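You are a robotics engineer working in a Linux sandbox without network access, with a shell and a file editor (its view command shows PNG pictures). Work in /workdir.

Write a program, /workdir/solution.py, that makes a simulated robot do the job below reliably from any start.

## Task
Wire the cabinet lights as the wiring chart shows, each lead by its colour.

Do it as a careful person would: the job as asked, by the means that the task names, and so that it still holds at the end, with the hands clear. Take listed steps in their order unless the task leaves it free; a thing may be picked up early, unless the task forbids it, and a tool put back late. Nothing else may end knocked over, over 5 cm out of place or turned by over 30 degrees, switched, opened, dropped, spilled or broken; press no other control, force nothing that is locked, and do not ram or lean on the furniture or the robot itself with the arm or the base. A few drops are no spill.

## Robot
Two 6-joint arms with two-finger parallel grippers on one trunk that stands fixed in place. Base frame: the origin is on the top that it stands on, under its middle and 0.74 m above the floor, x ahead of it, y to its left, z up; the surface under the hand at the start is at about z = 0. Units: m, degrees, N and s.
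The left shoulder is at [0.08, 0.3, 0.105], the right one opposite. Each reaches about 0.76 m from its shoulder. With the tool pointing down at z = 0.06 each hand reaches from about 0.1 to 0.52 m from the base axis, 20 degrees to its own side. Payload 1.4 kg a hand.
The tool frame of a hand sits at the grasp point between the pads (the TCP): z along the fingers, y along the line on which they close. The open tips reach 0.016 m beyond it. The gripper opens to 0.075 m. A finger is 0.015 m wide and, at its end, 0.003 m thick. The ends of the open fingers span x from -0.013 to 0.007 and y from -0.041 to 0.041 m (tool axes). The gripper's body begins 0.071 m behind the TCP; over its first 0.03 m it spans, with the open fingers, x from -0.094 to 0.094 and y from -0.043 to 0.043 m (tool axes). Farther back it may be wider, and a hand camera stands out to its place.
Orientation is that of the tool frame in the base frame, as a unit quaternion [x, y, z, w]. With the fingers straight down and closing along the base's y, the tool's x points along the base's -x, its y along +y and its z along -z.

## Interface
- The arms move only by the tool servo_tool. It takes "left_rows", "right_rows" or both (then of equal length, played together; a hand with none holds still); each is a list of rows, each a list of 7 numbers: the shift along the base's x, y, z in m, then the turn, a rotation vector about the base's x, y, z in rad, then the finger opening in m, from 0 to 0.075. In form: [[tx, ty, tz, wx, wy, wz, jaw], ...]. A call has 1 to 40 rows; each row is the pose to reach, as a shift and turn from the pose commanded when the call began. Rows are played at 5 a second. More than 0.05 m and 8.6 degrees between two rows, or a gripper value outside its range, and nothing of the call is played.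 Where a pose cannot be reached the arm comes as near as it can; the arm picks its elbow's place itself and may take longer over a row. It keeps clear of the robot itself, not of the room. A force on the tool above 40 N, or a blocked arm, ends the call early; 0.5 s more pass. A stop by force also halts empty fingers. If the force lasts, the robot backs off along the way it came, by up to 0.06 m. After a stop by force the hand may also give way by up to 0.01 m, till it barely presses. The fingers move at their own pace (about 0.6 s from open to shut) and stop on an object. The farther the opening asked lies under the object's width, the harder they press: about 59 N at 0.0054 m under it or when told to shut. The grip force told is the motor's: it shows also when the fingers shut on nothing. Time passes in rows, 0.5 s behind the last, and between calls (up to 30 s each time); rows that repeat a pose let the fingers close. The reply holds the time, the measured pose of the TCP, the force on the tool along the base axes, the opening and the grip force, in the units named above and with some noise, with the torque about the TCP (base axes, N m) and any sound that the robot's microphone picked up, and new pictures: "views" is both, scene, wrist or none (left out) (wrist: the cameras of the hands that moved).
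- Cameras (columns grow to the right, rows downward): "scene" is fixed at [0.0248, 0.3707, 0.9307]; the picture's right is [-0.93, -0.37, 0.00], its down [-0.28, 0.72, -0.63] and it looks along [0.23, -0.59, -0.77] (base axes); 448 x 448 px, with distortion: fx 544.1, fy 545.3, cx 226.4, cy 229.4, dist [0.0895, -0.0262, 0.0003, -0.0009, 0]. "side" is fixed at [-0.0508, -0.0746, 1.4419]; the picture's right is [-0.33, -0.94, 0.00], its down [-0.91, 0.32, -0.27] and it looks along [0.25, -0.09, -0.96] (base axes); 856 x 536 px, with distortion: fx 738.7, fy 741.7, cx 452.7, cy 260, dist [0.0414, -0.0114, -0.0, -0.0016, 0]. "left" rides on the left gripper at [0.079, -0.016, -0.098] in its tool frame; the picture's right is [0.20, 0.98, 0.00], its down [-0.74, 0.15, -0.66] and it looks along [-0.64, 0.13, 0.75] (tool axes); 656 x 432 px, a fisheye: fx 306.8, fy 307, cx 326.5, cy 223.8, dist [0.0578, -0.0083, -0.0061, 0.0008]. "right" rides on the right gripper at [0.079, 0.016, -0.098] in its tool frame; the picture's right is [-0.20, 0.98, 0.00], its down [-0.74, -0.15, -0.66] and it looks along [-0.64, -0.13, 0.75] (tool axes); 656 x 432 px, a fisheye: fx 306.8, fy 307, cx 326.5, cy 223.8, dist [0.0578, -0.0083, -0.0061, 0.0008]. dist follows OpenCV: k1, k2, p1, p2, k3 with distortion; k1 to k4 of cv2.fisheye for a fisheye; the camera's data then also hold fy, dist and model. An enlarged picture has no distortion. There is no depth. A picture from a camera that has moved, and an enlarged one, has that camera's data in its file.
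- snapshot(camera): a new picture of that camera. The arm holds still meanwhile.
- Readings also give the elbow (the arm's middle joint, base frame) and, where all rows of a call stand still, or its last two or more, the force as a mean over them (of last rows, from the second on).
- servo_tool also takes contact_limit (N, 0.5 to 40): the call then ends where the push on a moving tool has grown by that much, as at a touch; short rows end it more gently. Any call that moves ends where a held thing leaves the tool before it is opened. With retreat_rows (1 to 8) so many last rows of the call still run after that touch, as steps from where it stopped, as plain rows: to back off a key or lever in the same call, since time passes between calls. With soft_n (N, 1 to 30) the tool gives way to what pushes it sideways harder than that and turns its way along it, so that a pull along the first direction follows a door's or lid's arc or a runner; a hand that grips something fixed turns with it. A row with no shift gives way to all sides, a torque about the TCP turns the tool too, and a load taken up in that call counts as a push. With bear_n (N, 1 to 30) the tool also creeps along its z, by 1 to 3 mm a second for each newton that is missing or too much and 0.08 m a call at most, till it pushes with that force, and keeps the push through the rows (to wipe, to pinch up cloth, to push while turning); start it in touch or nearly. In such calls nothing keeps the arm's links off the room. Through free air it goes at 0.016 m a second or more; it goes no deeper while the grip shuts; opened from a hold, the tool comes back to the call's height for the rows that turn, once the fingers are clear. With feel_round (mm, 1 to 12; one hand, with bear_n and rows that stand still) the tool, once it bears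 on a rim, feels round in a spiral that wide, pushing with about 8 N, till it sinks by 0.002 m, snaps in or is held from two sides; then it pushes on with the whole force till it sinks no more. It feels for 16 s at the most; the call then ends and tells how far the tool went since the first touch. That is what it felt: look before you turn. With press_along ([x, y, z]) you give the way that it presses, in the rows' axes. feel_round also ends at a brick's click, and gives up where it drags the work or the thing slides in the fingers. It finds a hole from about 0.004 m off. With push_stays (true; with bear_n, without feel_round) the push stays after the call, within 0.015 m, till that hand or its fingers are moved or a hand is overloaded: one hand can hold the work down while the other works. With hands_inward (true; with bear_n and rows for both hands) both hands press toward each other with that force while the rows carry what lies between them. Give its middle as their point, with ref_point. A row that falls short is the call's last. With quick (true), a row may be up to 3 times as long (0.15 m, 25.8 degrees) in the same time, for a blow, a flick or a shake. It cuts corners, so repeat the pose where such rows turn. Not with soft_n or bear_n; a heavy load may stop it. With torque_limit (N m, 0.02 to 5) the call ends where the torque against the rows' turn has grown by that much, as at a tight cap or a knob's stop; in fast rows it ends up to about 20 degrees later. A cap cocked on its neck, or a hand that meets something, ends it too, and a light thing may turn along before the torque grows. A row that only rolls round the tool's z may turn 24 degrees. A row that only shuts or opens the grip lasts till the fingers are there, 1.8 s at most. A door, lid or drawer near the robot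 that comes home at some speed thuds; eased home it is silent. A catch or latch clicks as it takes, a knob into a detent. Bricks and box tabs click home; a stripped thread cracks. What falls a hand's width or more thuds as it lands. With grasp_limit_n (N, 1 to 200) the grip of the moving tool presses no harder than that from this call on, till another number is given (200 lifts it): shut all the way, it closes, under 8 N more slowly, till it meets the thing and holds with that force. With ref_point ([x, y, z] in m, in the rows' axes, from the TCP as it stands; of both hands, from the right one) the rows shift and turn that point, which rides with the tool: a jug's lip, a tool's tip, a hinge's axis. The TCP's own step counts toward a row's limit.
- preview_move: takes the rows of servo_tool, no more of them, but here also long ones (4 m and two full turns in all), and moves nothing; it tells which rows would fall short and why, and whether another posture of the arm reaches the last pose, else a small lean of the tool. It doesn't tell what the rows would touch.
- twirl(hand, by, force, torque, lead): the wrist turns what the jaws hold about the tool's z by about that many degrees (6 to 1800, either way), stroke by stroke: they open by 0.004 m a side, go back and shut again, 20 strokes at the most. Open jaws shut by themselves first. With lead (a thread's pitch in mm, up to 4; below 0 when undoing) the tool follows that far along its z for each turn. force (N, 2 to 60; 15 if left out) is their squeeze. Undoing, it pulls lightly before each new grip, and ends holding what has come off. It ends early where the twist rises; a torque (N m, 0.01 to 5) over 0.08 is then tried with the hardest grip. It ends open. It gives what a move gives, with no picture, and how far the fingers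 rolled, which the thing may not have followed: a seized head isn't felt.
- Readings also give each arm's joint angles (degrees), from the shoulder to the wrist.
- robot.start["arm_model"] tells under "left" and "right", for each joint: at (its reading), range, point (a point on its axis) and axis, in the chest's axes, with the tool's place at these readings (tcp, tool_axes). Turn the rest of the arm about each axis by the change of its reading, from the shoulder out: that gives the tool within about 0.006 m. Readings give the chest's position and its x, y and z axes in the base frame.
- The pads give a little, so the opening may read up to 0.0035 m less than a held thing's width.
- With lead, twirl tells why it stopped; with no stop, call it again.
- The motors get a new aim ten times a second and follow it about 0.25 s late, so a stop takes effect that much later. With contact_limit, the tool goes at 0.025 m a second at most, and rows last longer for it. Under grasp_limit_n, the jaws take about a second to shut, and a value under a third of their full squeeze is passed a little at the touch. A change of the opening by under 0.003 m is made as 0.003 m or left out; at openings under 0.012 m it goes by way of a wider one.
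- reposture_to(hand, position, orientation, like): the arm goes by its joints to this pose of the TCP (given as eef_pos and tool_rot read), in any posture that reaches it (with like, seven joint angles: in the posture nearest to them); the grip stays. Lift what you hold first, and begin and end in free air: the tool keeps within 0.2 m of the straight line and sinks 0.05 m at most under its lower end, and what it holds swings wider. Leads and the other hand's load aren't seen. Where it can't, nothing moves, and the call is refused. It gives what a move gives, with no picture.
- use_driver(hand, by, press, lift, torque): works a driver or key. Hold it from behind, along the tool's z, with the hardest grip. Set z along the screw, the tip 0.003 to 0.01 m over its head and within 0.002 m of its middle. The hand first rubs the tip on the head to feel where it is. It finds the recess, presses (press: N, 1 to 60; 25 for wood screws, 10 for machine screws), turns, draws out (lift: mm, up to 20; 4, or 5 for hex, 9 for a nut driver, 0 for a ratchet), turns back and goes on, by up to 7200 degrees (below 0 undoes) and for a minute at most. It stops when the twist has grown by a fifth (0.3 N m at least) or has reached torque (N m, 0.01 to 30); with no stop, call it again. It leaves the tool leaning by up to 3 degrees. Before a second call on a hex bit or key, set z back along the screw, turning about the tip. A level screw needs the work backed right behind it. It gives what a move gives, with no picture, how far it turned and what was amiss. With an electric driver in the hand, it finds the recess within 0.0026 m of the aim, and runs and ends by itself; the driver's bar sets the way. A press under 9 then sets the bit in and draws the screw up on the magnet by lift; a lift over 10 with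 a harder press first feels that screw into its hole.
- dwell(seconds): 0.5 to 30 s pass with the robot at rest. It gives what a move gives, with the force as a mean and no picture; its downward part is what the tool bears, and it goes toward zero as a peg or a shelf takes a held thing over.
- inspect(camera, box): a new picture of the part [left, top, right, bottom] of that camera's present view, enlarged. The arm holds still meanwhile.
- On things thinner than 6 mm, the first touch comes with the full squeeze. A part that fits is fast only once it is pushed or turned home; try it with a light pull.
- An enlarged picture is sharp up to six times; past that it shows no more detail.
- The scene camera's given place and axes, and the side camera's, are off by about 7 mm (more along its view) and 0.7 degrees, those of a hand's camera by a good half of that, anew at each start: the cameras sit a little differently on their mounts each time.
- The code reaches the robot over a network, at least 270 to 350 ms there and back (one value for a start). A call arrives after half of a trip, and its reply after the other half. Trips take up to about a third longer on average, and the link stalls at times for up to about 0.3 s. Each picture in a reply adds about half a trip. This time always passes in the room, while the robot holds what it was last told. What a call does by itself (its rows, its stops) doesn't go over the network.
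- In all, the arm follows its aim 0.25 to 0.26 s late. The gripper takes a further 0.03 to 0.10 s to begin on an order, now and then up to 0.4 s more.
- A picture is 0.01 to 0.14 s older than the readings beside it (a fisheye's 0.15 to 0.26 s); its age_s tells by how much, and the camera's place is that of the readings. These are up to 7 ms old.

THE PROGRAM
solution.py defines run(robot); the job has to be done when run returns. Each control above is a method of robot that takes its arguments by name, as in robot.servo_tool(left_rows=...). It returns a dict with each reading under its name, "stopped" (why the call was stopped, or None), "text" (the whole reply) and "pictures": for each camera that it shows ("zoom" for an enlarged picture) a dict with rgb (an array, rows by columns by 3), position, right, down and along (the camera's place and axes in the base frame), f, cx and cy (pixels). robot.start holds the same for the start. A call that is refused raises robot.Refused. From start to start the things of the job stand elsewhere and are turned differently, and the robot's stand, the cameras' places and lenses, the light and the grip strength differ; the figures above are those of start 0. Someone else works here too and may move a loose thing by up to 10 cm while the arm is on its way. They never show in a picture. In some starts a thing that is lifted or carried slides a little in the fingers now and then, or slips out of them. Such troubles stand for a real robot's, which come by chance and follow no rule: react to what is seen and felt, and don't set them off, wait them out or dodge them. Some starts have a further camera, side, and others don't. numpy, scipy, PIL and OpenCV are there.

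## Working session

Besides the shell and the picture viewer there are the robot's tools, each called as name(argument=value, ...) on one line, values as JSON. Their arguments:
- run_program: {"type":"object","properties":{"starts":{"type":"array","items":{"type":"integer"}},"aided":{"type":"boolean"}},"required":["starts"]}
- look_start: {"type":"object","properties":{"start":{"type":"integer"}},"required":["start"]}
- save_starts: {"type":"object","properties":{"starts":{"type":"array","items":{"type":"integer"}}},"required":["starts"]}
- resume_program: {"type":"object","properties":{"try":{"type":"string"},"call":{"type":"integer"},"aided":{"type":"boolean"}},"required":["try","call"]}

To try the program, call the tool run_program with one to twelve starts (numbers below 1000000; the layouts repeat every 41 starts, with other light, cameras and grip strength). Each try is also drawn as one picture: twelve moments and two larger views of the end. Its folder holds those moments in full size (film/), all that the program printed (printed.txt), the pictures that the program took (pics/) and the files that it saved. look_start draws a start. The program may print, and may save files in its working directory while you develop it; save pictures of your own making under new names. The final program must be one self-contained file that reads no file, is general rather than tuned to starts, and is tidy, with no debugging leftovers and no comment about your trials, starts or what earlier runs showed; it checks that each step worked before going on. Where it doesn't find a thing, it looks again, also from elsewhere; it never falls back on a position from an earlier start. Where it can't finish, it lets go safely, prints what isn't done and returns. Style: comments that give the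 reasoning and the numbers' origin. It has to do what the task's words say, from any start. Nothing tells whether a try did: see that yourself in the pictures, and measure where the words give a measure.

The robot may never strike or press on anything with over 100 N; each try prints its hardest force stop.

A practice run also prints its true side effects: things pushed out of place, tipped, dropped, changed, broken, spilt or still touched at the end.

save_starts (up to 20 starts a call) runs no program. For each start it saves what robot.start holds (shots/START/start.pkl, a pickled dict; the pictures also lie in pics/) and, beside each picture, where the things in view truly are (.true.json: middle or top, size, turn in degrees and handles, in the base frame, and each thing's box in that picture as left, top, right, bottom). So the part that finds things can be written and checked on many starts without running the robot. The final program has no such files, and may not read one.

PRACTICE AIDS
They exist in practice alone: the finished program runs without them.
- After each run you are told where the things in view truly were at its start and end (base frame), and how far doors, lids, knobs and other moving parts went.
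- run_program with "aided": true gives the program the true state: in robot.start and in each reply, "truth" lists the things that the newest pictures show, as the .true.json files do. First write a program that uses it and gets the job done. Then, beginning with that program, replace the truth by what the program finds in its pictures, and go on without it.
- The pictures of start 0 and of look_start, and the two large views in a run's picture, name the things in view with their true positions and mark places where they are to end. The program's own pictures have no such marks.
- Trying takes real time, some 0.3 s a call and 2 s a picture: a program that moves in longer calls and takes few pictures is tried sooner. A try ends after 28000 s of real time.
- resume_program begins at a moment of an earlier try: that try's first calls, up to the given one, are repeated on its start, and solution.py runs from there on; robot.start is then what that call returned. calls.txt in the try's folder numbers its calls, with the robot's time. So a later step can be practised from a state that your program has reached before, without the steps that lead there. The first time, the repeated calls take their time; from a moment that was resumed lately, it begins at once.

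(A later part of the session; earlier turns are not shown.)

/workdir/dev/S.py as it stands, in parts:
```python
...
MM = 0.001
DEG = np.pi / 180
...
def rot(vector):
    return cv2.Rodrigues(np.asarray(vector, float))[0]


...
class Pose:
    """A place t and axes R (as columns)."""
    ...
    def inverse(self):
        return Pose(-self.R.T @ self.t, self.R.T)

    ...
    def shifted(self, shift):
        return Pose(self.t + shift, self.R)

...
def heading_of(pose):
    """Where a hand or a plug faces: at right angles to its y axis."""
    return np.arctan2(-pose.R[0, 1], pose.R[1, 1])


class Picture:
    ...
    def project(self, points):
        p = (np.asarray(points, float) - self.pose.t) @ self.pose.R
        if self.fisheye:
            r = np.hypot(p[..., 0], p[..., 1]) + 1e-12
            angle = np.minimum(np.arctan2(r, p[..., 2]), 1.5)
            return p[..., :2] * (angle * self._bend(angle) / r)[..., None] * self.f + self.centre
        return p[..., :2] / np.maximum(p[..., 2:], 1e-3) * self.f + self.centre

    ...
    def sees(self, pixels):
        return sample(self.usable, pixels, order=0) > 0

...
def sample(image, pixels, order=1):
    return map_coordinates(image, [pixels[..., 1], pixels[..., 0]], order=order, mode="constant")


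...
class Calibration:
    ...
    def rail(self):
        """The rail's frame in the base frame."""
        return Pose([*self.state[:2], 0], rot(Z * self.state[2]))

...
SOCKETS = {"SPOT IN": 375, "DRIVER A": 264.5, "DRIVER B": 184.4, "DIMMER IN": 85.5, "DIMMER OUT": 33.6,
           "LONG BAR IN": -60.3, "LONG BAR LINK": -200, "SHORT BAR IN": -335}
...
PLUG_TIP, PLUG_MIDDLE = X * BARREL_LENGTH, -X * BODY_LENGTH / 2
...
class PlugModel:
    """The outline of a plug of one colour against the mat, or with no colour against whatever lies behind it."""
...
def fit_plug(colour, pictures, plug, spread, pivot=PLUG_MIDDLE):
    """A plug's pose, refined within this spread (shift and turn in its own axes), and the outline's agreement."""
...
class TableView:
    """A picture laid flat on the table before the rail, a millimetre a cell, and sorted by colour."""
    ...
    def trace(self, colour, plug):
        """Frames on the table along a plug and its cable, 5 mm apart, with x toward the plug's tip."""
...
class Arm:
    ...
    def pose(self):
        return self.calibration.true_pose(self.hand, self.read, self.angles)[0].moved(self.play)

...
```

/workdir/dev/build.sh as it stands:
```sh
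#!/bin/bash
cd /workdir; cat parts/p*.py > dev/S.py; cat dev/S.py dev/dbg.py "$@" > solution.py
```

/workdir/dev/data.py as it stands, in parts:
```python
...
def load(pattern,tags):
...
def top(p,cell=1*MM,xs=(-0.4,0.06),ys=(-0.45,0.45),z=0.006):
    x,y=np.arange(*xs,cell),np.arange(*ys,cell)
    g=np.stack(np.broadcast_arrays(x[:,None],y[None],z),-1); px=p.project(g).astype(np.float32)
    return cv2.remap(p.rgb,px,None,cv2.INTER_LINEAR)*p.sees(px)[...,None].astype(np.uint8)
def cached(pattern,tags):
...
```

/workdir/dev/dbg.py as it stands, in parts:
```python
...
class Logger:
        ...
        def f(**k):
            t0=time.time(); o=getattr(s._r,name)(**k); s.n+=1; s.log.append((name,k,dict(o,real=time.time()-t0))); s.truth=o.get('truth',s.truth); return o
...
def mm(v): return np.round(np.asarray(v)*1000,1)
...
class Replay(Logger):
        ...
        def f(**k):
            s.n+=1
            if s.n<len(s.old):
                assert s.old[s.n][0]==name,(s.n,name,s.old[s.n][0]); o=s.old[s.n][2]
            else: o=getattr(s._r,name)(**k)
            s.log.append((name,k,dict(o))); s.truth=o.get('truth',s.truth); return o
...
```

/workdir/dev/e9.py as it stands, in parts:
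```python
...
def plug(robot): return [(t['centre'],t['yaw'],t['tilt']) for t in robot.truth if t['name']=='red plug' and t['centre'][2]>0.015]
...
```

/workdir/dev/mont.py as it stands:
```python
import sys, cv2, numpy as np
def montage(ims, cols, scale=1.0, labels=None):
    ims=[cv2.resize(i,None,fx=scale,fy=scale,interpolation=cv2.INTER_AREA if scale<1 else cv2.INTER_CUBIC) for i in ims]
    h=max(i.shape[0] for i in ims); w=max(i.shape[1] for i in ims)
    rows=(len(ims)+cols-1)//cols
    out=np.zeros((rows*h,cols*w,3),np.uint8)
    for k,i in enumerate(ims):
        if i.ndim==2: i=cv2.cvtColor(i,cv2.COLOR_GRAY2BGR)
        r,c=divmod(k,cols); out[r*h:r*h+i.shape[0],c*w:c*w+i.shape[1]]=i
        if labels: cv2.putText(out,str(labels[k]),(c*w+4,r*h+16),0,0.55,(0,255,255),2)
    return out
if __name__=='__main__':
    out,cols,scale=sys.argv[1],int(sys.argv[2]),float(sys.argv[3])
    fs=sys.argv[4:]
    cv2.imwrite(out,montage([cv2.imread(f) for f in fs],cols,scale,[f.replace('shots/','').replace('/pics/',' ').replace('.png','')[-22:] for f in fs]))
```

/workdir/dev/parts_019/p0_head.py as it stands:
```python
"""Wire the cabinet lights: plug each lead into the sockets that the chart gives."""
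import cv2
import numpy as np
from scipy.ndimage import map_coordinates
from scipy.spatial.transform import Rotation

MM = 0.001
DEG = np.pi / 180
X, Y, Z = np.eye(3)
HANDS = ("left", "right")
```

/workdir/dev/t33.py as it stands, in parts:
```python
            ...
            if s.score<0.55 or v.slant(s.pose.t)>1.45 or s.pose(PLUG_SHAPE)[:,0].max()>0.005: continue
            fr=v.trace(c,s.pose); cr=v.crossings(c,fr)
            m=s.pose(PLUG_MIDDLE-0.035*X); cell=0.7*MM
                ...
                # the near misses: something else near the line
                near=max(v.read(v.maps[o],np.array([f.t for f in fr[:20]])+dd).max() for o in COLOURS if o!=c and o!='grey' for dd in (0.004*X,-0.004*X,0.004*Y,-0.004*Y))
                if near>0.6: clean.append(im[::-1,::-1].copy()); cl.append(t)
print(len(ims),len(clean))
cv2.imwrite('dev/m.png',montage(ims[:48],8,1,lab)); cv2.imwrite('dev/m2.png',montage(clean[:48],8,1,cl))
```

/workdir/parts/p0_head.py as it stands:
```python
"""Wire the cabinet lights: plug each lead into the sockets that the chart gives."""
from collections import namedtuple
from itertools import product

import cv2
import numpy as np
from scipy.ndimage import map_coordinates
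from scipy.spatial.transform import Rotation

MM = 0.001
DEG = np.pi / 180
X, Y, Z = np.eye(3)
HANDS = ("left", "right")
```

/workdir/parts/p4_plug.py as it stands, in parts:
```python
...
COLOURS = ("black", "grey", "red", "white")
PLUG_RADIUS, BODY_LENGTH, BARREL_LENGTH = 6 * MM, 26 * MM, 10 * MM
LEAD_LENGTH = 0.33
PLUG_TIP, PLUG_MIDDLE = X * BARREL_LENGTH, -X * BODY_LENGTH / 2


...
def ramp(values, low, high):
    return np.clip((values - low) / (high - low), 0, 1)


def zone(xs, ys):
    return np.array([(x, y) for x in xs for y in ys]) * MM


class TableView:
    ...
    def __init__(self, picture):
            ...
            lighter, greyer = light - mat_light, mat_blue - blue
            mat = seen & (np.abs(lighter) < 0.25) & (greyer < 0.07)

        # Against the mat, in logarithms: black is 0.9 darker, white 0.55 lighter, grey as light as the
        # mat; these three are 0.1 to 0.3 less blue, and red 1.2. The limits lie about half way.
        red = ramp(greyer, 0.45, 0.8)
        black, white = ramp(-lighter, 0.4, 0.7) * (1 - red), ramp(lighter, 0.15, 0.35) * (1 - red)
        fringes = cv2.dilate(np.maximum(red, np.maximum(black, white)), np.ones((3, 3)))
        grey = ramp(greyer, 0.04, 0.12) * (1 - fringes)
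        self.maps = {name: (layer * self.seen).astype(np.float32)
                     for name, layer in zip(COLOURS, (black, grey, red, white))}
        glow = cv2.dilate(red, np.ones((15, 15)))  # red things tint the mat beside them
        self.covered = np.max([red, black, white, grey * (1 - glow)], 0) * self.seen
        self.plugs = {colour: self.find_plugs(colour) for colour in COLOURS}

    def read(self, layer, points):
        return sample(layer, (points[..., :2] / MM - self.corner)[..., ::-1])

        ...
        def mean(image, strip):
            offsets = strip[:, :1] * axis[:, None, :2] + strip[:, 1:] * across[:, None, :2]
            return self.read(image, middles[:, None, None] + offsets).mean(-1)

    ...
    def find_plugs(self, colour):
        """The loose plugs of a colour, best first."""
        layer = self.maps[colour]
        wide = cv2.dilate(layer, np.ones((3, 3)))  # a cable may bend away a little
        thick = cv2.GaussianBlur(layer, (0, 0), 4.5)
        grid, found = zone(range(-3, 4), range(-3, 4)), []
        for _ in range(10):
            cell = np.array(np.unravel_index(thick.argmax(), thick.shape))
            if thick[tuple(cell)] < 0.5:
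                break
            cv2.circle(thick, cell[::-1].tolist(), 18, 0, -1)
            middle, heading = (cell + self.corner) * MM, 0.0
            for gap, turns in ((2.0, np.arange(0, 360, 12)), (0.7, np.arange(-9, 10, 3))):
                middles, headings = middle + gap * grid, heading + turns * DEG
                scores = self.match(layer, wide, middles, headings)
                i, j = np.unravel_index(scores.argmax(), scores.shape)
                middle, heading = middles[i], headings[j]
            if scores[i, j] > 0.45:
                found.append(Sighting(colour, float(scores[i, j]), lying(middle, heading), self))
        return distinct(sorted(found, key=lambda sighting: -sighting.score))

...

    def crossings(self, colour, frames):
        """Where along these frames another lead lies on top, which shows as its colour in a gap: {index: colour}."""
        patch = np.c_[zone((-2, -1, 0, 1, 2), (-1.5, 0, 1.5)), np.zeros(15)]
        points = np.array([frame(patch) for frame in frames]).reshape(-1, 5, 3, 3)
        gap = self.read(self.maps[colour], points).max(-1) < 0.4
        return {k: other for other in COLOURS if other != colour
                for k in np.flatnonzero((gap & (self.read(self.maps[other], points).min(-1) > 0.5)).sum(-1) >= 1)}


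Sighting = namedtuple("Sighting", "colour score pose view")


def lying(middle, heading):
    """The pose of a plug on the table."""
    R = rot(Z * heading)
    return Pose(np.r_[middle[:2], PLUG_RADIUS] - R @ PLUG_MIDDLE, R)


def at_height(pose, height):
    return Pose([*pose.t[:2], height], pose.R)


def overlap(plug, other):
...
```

```bash
cd /workdir; python - <<'EOF'
s=open('parts/p4_plug.py').read()
a=s.index("    def crossings(self, colour, frames):"); b=s.index('Sighting = namedtuple')
s=s[:a]+'''    def crossings(self, colour, frames):
        """Where other leads lie over a traced one, as (the frame's index, their colour).

        Such a lead leaves a gap in this one's colour. On the plug and just behind it, one that
        shows on both sides counts as well: there a miss costs more than a false alarm.
        """
        found = []
        for k, frame in enumerate(frames):
            def patch(xs, ys):
                return frame(np.c_[zone(xs, ys), np.zeros(len(xs) * len(ys))]).reshape(len(xs), len(ys), 3)

            line, edge = patch(range(-2, 3), (-1.5, 0, 1.5)), np.interp(k, (4, 7), (10, 6.5))
            gap = (self.read(self.maps[colour], line).max(1) < 0.4) & (self.read(self.seen, line).min() > 0.5)
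            for other in COLOURS:
                sides = [self.read(self.maps[other], patch(range(-8, 9), side * (edge + np.arange(3)))).mean(1).max() > 0.5
                         for side in (-1, 1)]
                if other != colour and (gap.any() and any(sides) or k <= NEAR_PLUG and all(sides)):
                    found.append((k, other))
        return found


'''+s[b:]
s=s.replace('''        grey = ramp(greyer, 0.04, 0.12) * (1 - fringes)
''','''        tint = 1.3 * cv2.GaussianBlur(red * self.seen, (0, 0), 2.2)  # the cameras smear red onto the mat beside it
        grey = ramp(greyer - tint, 0.04, 0.12) * (1 - fringes)
''').replace('''        glow = cv2.dilate(red, np.ones((15, 15)))  # red things tint the mat beside them
        self.covered = np.max([red, black, white, grey * (1 - glow)], 0) * self.seen
''','''        self.covered = np.max(list(self.maps.values()), 0)
''').replace('''LEAD_LENGTH = 0.33
''','''LEAD_LENGTH = 0.33
NEAR_PLUG = 11  # frames of a trace that take in the plug and the 2 cm of cable that stay level when it is lifted
''')
s=s.replace('''            if scores[i, j] > 0.45:
                found.append(Sighting(colour, float(scores[i, j]), lying(middle, heading), self))''','''            plug = lying(middle, heading)
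            if scores[i, j] > 0.45 and plug(PLUG_TIP)[0] < 6 * MM:  # one that seems to reach into the board is in a socket
                found.append(Sighting(colour, float(scores[i, j]), plug, self))''')
open('parts/p4_plug.py','w').write(s)
s=open('dev/t33.py').read()
s=s.replace("cr=v.crossings(c,fr)","cr=dict(v.crossings(c,fr)); fr=fr[:24]; cr={k:o for k,o in cr.items() if k<24}\n            if any(np.linalg.norm(s.pose.t-o)<0.008 and r==d['run'] and oc==c and bool(cr)==x for r,oc,o,x in seen): continue\n            seen.append((d['run'],c,s.pose.t,bool(cr)))").replace("ims=[];","seen=[];ims=[];").replace("for f in fr[:20]])+dd).max() for o in COLOURS if o!=c and o!='grey'","for f in fr[:20]])+dd).max() for o in COLOURS if o!=c and (o!='grey' or c=='red')").replace("[:48],8,1,lab","[:56],8,0.9,lab").replace("[:48],8,1,cl","[:56],8,0.9,cl")
open('dev/t33.py','w').write(s)
EOF
bash dev/build.sh dev/full.py; python dev/t33.py '0[12][09]_*' survey,check
```

```text
62 29
```

View /workdir/dev/m.png

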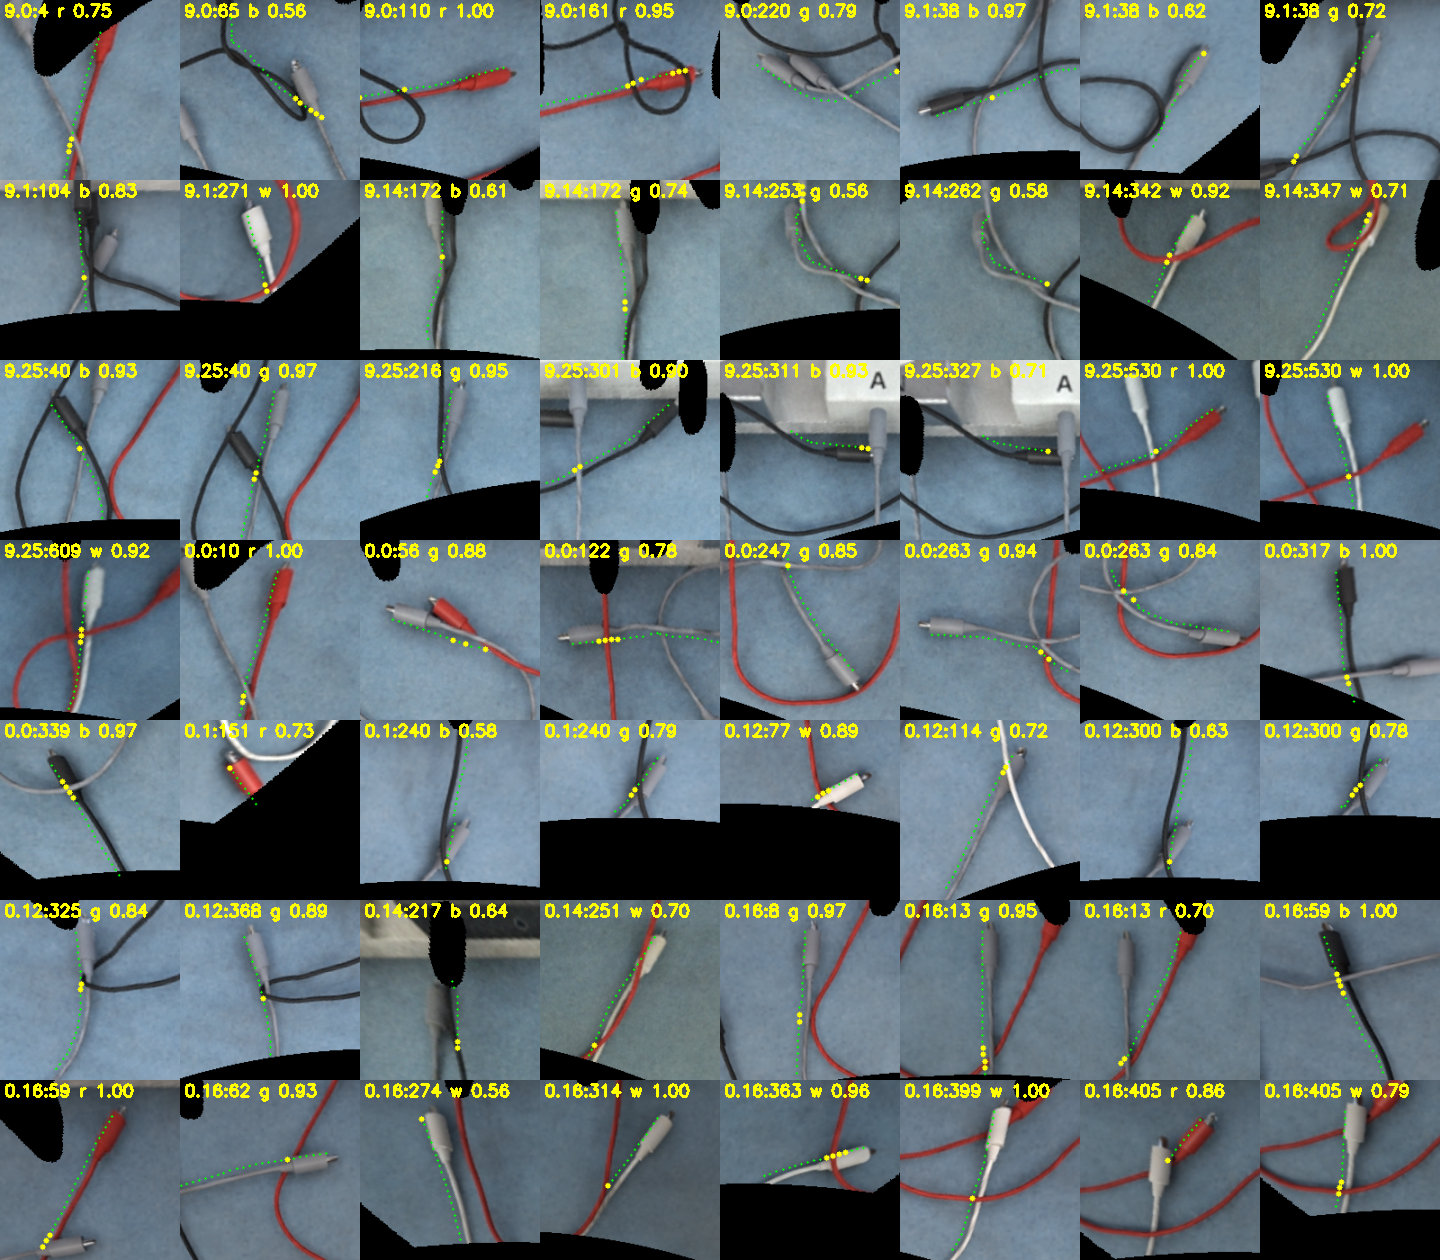

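```bash
cd /workdir; cat > dev/t35.py <<'EOF'
from data import *
from mont import montage
ims=[];lab=[]
for d,p in cached('020_start0',['survey','hover']):
    if d['n'] not in (56,59): continue
    v=TableView(p); s=v.plugs['red'][0]; fr=v.trace('red',s.pose); print(d['n'],s.score,s.pose.t,v.crossings('red',fr),len(fr))
    print([round(float(v.read(v.maps['red'],f(np.array([[0,-.0015,0],[0,0,0],[0,.0015,0]]))).max()),1) for f in fr])
    c=(s.pose(PLUG_MIDDLE-0.02*X)[:2]/MM-v.corner).astype(int); sl=np.s_[c[0]-50:c[0]+50,c[1]-50:c[1]+50]
    ims.append(np.dstack([v.maps['grey'][sl],v.maps['white'][sl],v.maps['red'][sl]])[::-1,::-1]*255); lab.append(str(d['n']))
    ims.append(top(p,xs=((c[0]+v.corner[0]-50)*MM,(c[0]+v.corner[0]+49.5)*MM),ys=((c[1]+v.corner[1]-50)*MM,(c[1]+v.corner[1]+49.5)*MM))[::-1,::-1,::-1]); lab.append('')
cv2.imwrite('dev/m.png',montage([np.ascontiguousarray(i).astype(np.uint8) for i in ims],4,3,lab))
n=0
for d,p in cached('020_*',['hover']):
    v=TableView(p); P=Pose(*d['plugs'][0]); cr=v.crossings(d['colour'],v.trace(d['colour'],P)); n+=1
    if cr: print(d['run'],d['n'],d['colour'],cr)
print(n)
EOF
python dev/t35.py
```

```text
56 0.89618319272995 [-0.07 -0.03  0.01] [] 36
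[1.0, 1.0, 1.0, 1.0, 1.0, 1.0, 1.0, 0.2, 0.0, 0.5, 1.0, 1.0, 1.0, 1.0, 1.0, 1.0, 1.0, 1.0, 1.0, 1.0, 1.0, 1.0, 1.0, 1.0, 1.0, 1.0, 1.0, 1.0, 1.0, 1.0, 1.0, 1.0, 1.0, 1.0, 1.0, 1.0]
59 0.8933671712875366 [-0.06 -0.02  0.01] [] 21
[1.0, 1.0, 1.0, 1.0, 1.0, 1.0, 1.0, 1.0, 0.0, 0.0, 0.7, 1.0, 1.0, 1.0, 1.0, 1.0, 1.0, 1.0, 1.0, 1.0, 1.0]
020_start0 250 grey [(6, 'red'), (7, 'black'), (7, 'red'), (8, 'red'), (9, 'red')]
020_start0 321 grey [(11, 'black')]
020_start1 247 grey [(4, 'black'), (5, 'black')]
020_start12 84 white [(5, 'red'), (6, 'red'), (7, 'red'), (8, 'red')]
020_start12 307 grey [(4, 'black'), (5, 'black')]
020_start12 328 grey [(8, 'black'), (9, 'black')]
020_start12 338 grey [(8, 'black'), (9, 'black')]
020_start12 353 grey [(8, 'black'), (9, 'black')]
020_start12 371 grey [(9, 'black')]
020_start12 661 grey [(25, 'black'), (26, 'black')]
020_start16 65 grey [(6, 'red')]
020_start16 370 white [(2, 'red'), (3, 'red'), (4, 'red'), (5, 'red')]
020_start25 210 black [(6, 'grey'), (7, 'grey'), (8, 'grey'), (9, 'grey')]
121
```

View /workdir/dev/m.png

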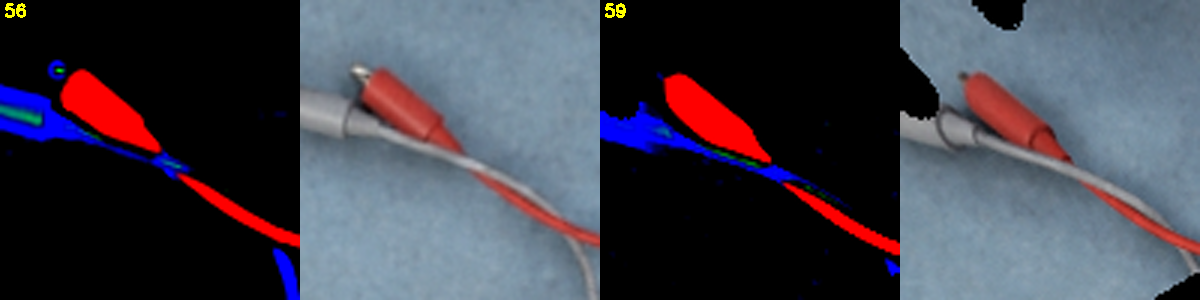

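```bash
cd /workdir; cat > dev/t36.py <<'EOF'
from data import *
import S
res={}
for r,n,ps,tool,T in load('020_*',['hover','low']):
    c=n['colour']
    if c!='grey' and n['n']%4: continue
    P=Pose(*n['plugs'][0]); 
    if n['tag']=='hover' and len(n['plugs'])<2: continue
    sp=[4*MM,3*MM,0.2*MM,1e-4,1*DEG,6*DEG] if n['tag']=='hover' else [2*MM,2*MM,0.15*MM,1e-4,1*DEG,3*DEG]
    row=[]
    for con in ((0,2.0),(0,3.5),None):
        if c=='grey': S.PlugModel.CONTRAST['grey']=con
        elif con==(0,3.5): row+=[0,0]; continue
        for off in (0,0.03):
            Q=P.shifted(P.R@(X*(off*1.6)))  if n['tag']=='low' else P.shifted(P.R@Y*off)
            if n['tag']=='low' and off: Q=P.shifted(P.R@Y*0.017-P.R@X*0.018)
            F,a=fit_plug(c if con else None,ps[::-1],Q,sp); row.append(a)
    res.setdefault((n['tag'],c=='grey'),[]).append(row)
for k,v in res.items():
    v=np.array(v); print(k,len(v)); print(' true p5/25/50',np.percentile(v[:,0::2],[5,25,50],axis=0).T.tolist().__repr__().replace('0000000','')[:0],np.round(np.percentile(v[:,0::2],[5,25,50],axis=0).T,2).tolist()); print(' bare p50/90/100',np.round(np.percentile(v[:,1::2],[50,90,100],axis=0).T,2).tolist())
EOF
time python dev/t36.py
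```

```text
('hover', False) 14
 true p5/25/50  [[0.47, 0.69, 0.94], [0.0, 0.0, 0.0], [0.49, 0.69, 0.89]]
 bare p50/90/100 [[0.0, 0.03, 0.05], [0.0, 0.0, 0.0], [0.02, 0.03, 0.05]]
('low', False) 18
 true p5/25/50  [[0.55, 0.68, 0.76], [0.0, 0.0, 0.0], [0.6, 0.67, 0.78]]
 bare p50/90/100 [[0.0, 0.05, 0.06], [0.0, 0.0, 0.0], [0.05, 0.11, 0.22]]
('hover', True) 28
 true p5/25/50  [[0.37, 0.46, 0.61], [0.4, 0.57, 0.73], [0.39, 0.53, 0.87]]
 bare p50/90/100 [[0.0, 0.01, 0.06], [0.04, 0.07, 0.13], [0.01, 0.04, 0.08]]
('low', True) 24
 true p5/25/50  [[0.3, 0.42, 0.62], [0.32, 0.45, 0.7], [0.34, 0.44, 0.73]]
 bare p50/90/100 [[0.0, 0.01, 0.01], [0.02, 0.05, 0.08], [0.01, 0.02, 0.05]]
real	1m11.501s
user	1m10.442s
sys	0m3.934s
```

```bash
cd /workdir; cat > dev/t37.py <<'EOF'
from data import *
from mont import montage
ims=[];lab=[];out=[]
for pat in ('020_*','018_*','017_*'):
  for r,n,ps,tool,T in load(pat,['chart']):
    p=ps[0]; ims.append(p.rgb[...,::-1].copy()); lab.append(f"{r} {n['hand']} {np.round(p.pose.t,2)}")
    out.append(dict(run=r,n=n['n'],tag='chart',rgb=p.rgb,usable=p.usable,f=p.f,centre=p.centre,dist=p.dist,pose=n['cam'],done=(),state=n['state']))
pickle.dump(out,open('dev/cache/chart.pkl','wb')); print(len(ims),lab)
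cv2.imwrite('dev/m.png',montage(ims[:6],3,0.8,lab))
EOF
python dev/t37.py; ls shots | wc -l; python - <<'EOF'
import json,glob
f=sorted(glob.glob('/workdir/shots/0/**/*.true.json',recursive=True))[0]
d=json.load(open(f)); 
for t in (d if isinstance(d,list) else d['things']):
    if 'chart' in t['name'] or 'mat' in t['name']: print(t)
EOF
```

```text
15 ['020_start0 right [-0.22  0.02  0.16]', '020_start1 right [-0.21  0.01  0.15]', '020_start12 right [-0.21  0.01  0.15]', '020_start14 right [-0.22  0.02  0.16]', '020_start16 right [-0.21  0.01  0.15]', '020_start25 right [-0.22  0.01  0.15]', '018_start1 left [-0.21 -0.01  0.15]', '018_start1 right [-0.21  0.01  0.15]', '018_start14 left [-0.21  0.13  0.15]', '018_start14 right [-0.22  0.02  0.16]', '018_start25 left [-0.22 -0.01  0.16]', '018_start25 right [-0.22  0.01  0.15]', '018_start40 left [-0.21  0.13  0.15]', '018_start40 right [-0.21  0.02  0.15]', '017_start9 right [-0.22  0.02  0.15]']
60
{'name': 'wiring chart', 'centre': [0.649, -0.273, 0.133], 'size': [0.42, 0.193, 0.265], 'yaw': -91.0, 'tilt': 0, 'foot_top_z': [0.0, 0.265], 'box': [-38, 177, 114, 463]}
```

View /workdir/dev/m.png

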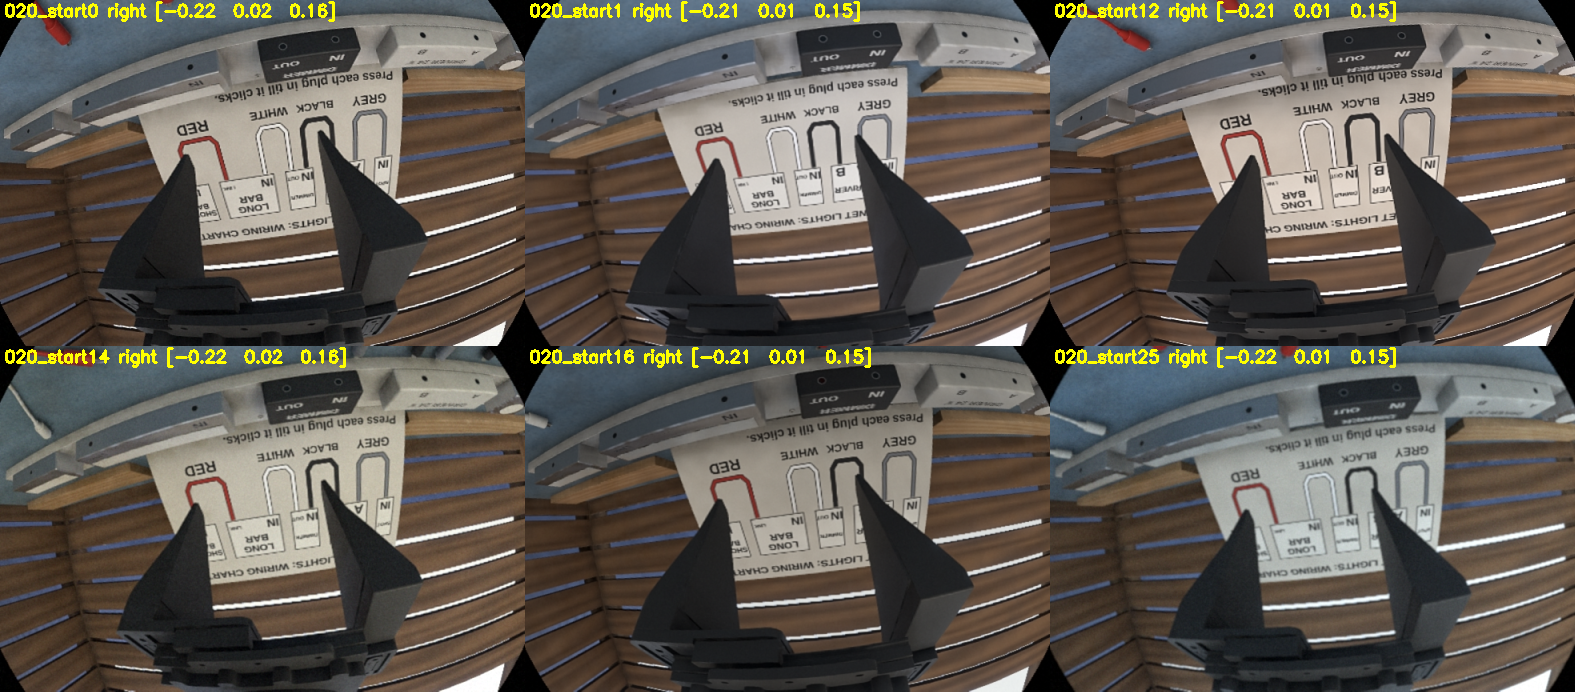

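```bash
cd /workdir; cat > dev/t38.py <<'EOF'
from data import *
from mont import montage
import json
def truth_chart(start):
    for f in sorted(glob.glob(f'/workdir/shots/{start}/**/*.true.json',recursive=True)):
        d=json.load(open(f))
        for t in (d if isinstance(d,list) else d['things']):
            if 'chart' in t['name']: return t
def flat(p,C,lean,us=(0.22,-0.22),vs=(0.3,0.02),cell=0.001):
    u,v=np.arange(us[0],us[1],-cell),np.arange(vs[0],vs[1],-cell)
    g=np.stack(np.broadcast_arrays(v[:,None]*np.sin(lean),u[None],v[:,None]*np.cos(lean)),-1)
    px=p.project(C(g)).astype(np.float32)
    return cv2.remap(p.rgb,px,None,cv2.INTER_CUBIC),p.sees(px)
if __name__=='__main__':
  ims=[];lab=[];D=[]
  for d,p in cached('chart',['chart']):
    t=truth_chart(d['run'].split('start')[1]); rail=Pose([*d['state'][:2],0],rot(Z*d['state'][2]))
    C=rail.inverse()@Pose([*t['centre'][:2],0],rot(Z*(t['yaw']+90)*DEG))@Pose([-0.0965,0,0],np.eye(3)); D.append((p,C))
    print(d['run'],mm(C.t) if 0 else np.round(C.t*1000),round(heading_of(C)/DEG,1))
  best=[]
  for lean in (20,24,28,32,36):
    for off in (-0.005,0.005,0.015,0.03):
      F=[flat(p,C@Pose([off,0,0],np.eye(3)),lean*DEG,cell=0.002,us=(0.2,-0.2),vs=(0.22,0.07)) for p,C in D]
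      G=np.array([np.log(f.mean(2)+12.) for f,m in F]); M=np.array([m for f,m in F]); G=G-np.array([np.median(g[m]) for g,m in zip(G,M)])[:,None,None]
      mean=(G*M).sum(0)/(M.sum(0)+1e-6); best.append((float((((G-mean)**2)*M).sum()/M.sum()/ (mean[M.sum(0)>3].var())),lean,off))
  print(sorted(best)[:5]); _,lean,off=min(best)
  F=[flat(p,C@Pose([off,0,0],np.eye(3)),lean*DEG,cell=0.0004) for p,C in D]
  M=np.array([m for f,m in F])[...,None]; im=((np.array([f for f,m in F])*M).sum(0)/(M.sum(0)+1e-6)).astype(np.uint8)[...,::-1].copy()
  for k in range(-200,201,20): cv2.putText(im,str(k),(int((220-k)*2.5)-12,690),0,0.4,(0,255,255)); cv2.line(im,(int((220-k)*2.5),670),(int((220-k)*2.5),678),(0,255,255))
  for k in range(40,300,20): cv2.putText(im,str(k),(0,int((300-k)*2.5)+4),0,0.4,(0,255,255)); cv2.line(im,(26,int((300-k)*2.5)),(34,int((300-k)*2.5)),(0,255,255))
  cv2.imwrite('dev/m.png',im)
EOF
python dev/t38.py
```

```text
020_start0 [115.  -6.   0.] -2.3
020_start1 [146. -27.   0.] 0.4
020_start12 [107.  -6.   0.] -0.3
020_start14 [131.  27.   0.] -0.6
020_start16 [144.   2.   0.] 0.3
020_start25 [150. -10.   0.] 0.8
018_start1 [143. -31.   0.] -0.1
018_start1 [146. -26.   0.] 0.5
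018_start14 [124.  20.   0.] -1.3
018_start14 [133.  28.   0.] -0.3
018_start25 [147. -18.   0.] 0.2
018_start25 [150. -11.   0.] 0.7
018_start40 [142.  -9.   0.] 0.6
018_start40 [148.  -2.   0.] 1.2
017_start9 [113. -19.   0.] -3.9
[(2.0562909733024632, 36, 0.005), (2.0620606431895245, 36, -0.005), (2.0653098232499367, 32, 0.015), (2.072443411365277, 32, 0.005), (2.1343403098752516, 24, 0.03)]
```

View /workdir/dev/m.png

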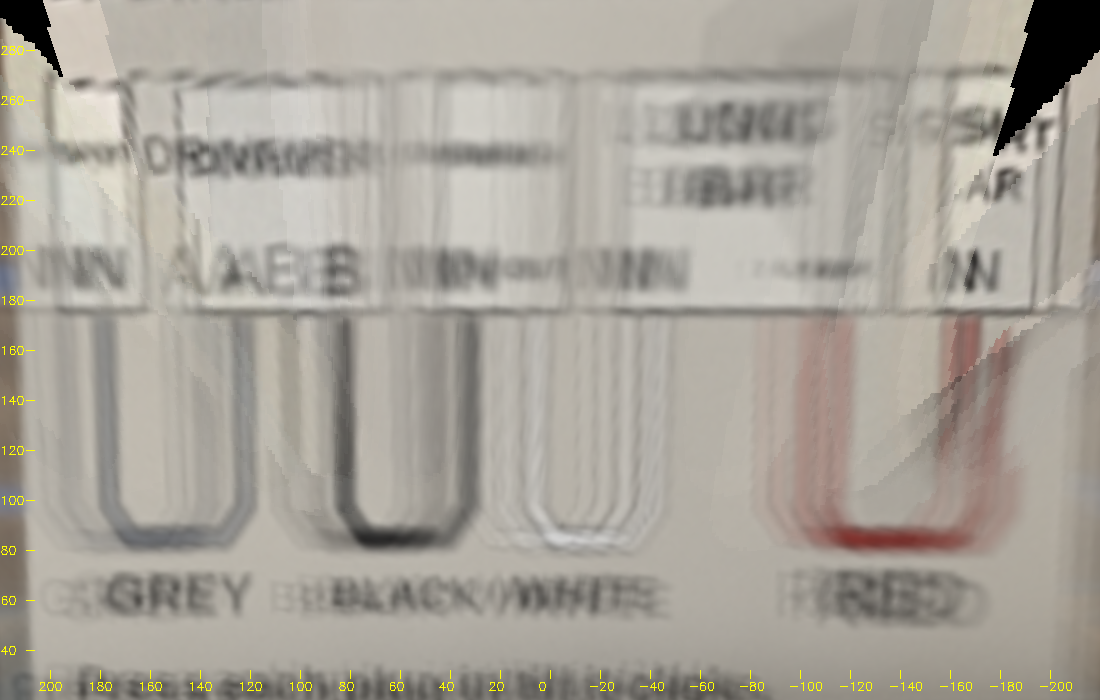

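```bash
cd /workdir; cat > parts/p5_chart.py <<'EOF'


# ---------------------------------------------------------------------------
# The chart
# ---------------------------------------------------------------------------
# It leans behind the middle of the rail and shows the units in their order, at a little under
# half their size. From each drawn socket a lead hangs straight down for 9 cm, in its colour.

CHART_LEADS = np.array([0.215, 0, 0.107])  # about the middle of those straight parts
CHART_UP = rot(Y * 32 * DEG) @ Z


def read_chart(picture):
    """The colour of the lead at each socket, or None if the picture does not show them all."""
    ys = np.arange(-300, 301)
    pixels = picture.project(CHART_LEADS + (ys[:, None, None] * Y + np.arange(-22, 19)[:, None] * CHART_UP) * MM)
    seen = picture.sees(pixels)
    light, blue = ((sample(image, pixels) * seen).sum(1) / (seen.sum(1) + 1e-6) for image in (picture.light, picture.blue))
    clear = minimum_filter1d(seen.sum(1), 23) >= 8
    # A lead is 7 mm wide; 11 mm to either side of its middle there is bare paper.
    lighter, redder = (clear * (uniform_filter1d(line, 3) - (np.roll(line, 11) + np.roll(line, -11)) / 2)
                       for line in (light, -blue))
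    flat = np.abs(np.roll(light, 11) - np.roll(light, -11)) < 0.15
    stripes = np.tanh(np.abs(lighter) / 0.3) * flat
    # The chart's place is known to a few centimetres only: try shifts, scales and perspectives.
    drawn = np.array(list(SOCKETS.values()))
    shift, scale, bend = (axis.reshape(-1, 1) for axis in np.meshgrid(
        np.arange(-70, 71), np.arange(0.42, 0.55, 0.003), np.arange(-14, 15, 2)))
    places = np.round(shift + scale * drawn + bend * (drawn / 375) ** 2).astype(int) - ys[0]
    best = places[stripes[places].sum(1).argmax()]
    wiring = {}
    for socket, place in zip(SOCKETS, best):
        # Against the paper, in logarithms: red is 1 redder, black 1.3 darker, grey 0.4 darker, white 0.1 lighter.
        wiring[socket] = ("red" if redder[place] > 0.4 else "black" if lighter[place] < -0.8 else
                          "grey" if lighter[place] < -0.2 else "white" if lighter[place] > 0.02 else None)
    print("  chart", np.round(lighter[best], 2), np.round(redder[best], 2), best + ys[0])  #D
    return wiring if all(list(wiring.values()).count(colour) == 2 for colour in COLOURS) else None
EOF
sed -i 's/from scipy.ndimage import map_coordinates/from scipy.ndimage import map_coordinates, minimum_filter1d, uniform_filter1d/' parts/p0_head.py
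bash dev/build.sh dev/full.py; cat > dev/t39.py <<'EOF'
from data import *
for d,p in cached('chart',['chart']):
    w=read_chart(p); print(d['run'],w and ''.join(c[0] for c in w.values()))
EOF
python dev/t39.py | paste - - | sed -E 's/ +/ /g'
```

```text
 chart [-0.46 -0.5 -0. -0.71 -0.22 -0.15 -0.83 0. ] [-0.07 -0.11 -0. -0.02 -0.02 -0.04 0.79 -0. ] [ 204 143 100 48 20 -28 -98 -163]	020_start0 None
 chart [-0.48 -0. -1.2 -1.23 0.13 0.12 -0.79 -0.77] [-0.1 -0. -0.06 -0.06 -0.06 -0.06 0.68 0.63] [ 145 93 55 8 -17 -62 -130 -195]	020_start1 None
 chart [-0.49 -0.55 -0. -0.74 -0.19 -0.2 -0. -0.79] [-0.08 -0.07 -0. -0.01 -0.01 -0.02 0. 0.68] [ 184 127 86 33 6 -44 -120 -194]	020_start12 None
 chart [-0.46 -0.46 -0.84 0. -0.15 -0.15 -0.75 0. ] [-0.09 -0.11 -0.02 0. -0.03 -0.03 0.64 0. ] [ 202 150 111 62 35 -13 -88 -163]	020_start14 None
 chart [-0.49 -0.47 -0. -1.24 0.16 0.17 -0.82 -0. ] [-0.08 -0.1 -0. -0.05 -0.08 -0.07 0.76 -0. ] [ 192 137 96 47 21 -26 -96 -164]	020_start16 None
 chart [-0.45 -0.47 -0. -1.08 0.11 0.1 -0.74 -0.69] [-0.11 -0.11 -0. -0.06 -0.06 -0.06 0.59 0.53] [ 176 121 82 33 7 -38 -106 -171]	020_start25 None
 chart [-0. -0.48 -1.16 -1.21 0.14 0.14 -0.81 -0.77] [-0. -0.1 -0.04 -0.05 -0.07 -0.07 0.72 0.66] [ 150 96 57 8 -17 -62 -129 -193]	018_start1 None
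 chart [-0.49 -0. -1.22 -1.25 0.13 0.13 -0.8 -0.78] [-0.1 -0. -0.06 -0.07 -0.06 -0.06 0.69 0.65] [ 145 93 55 8 -17 -62 -130 -195]	018_start1 None
 chart [-0.4 -0.47 -1.07 -0.69 -0.16 -0.1 -0. -0.75] [-0.05 -0.12 -0.05 -0.02 -0.03 -0.04 -0. 0.55] [ 199 139 97 45 17 -31 -103 -171]	018_start14 None
 chart [-0.47 -0.45 -0.89 -1. 0.1 0.15 -0.64 -0. ] [-0.1 -0.09 -0.02 -0.03 -0.07 -0.08 0.48 -0. ] [ 203 147 106 56 30 -17 -87 -153]	018_start14 None
 chart [-0.49 -0. -1.18 -1.24 0.13 0.16 0. -0.72] [-0.11 -0. -0.05 -0.07 -0.07 -0.06 0. 0.58] [ 176 122 82 34 8 -37 -105 -169]	018_start25 None
 chart [-0.46 -0.45 -0. -1.09 0.09 0.11 -0.75 -0. ] [-0.11 -0.11 -0. -0.06 -0.06 -0.06 0.6 0. ] [ 176 121 82 33 7 -38 -106 -171]	018_start25 None
 chart [ 0. -0.46 -1.11 -0.97 0.09 0.05 -0. -0.21] [ 0. -0.1 -0.05 -0.03 -0.06 -0.06 0. -0.03] [ 174 115 74 25 0 -44 -106 -162]	018_start40 None
 chart [-0.46 -0.46 -0. -1.2 0.12 0.12 -0.76 -0.65] [-0.1 -0.11 -0. -0.04 -0.07 -0.07 0.65 0.49] [ 171 117 78 30 5 -42 -111 -178]	018_start40 None
 chart [-0.49 -0.5 -0. -1.26 0.16 0.13 -0.8 -0.55] [-0.09 -0.1 0. -0.06 -0.07 -0.07 0.71 0.39] [ 168 114 75 25 -2 -51 -125 -199]	017_start9 None
```

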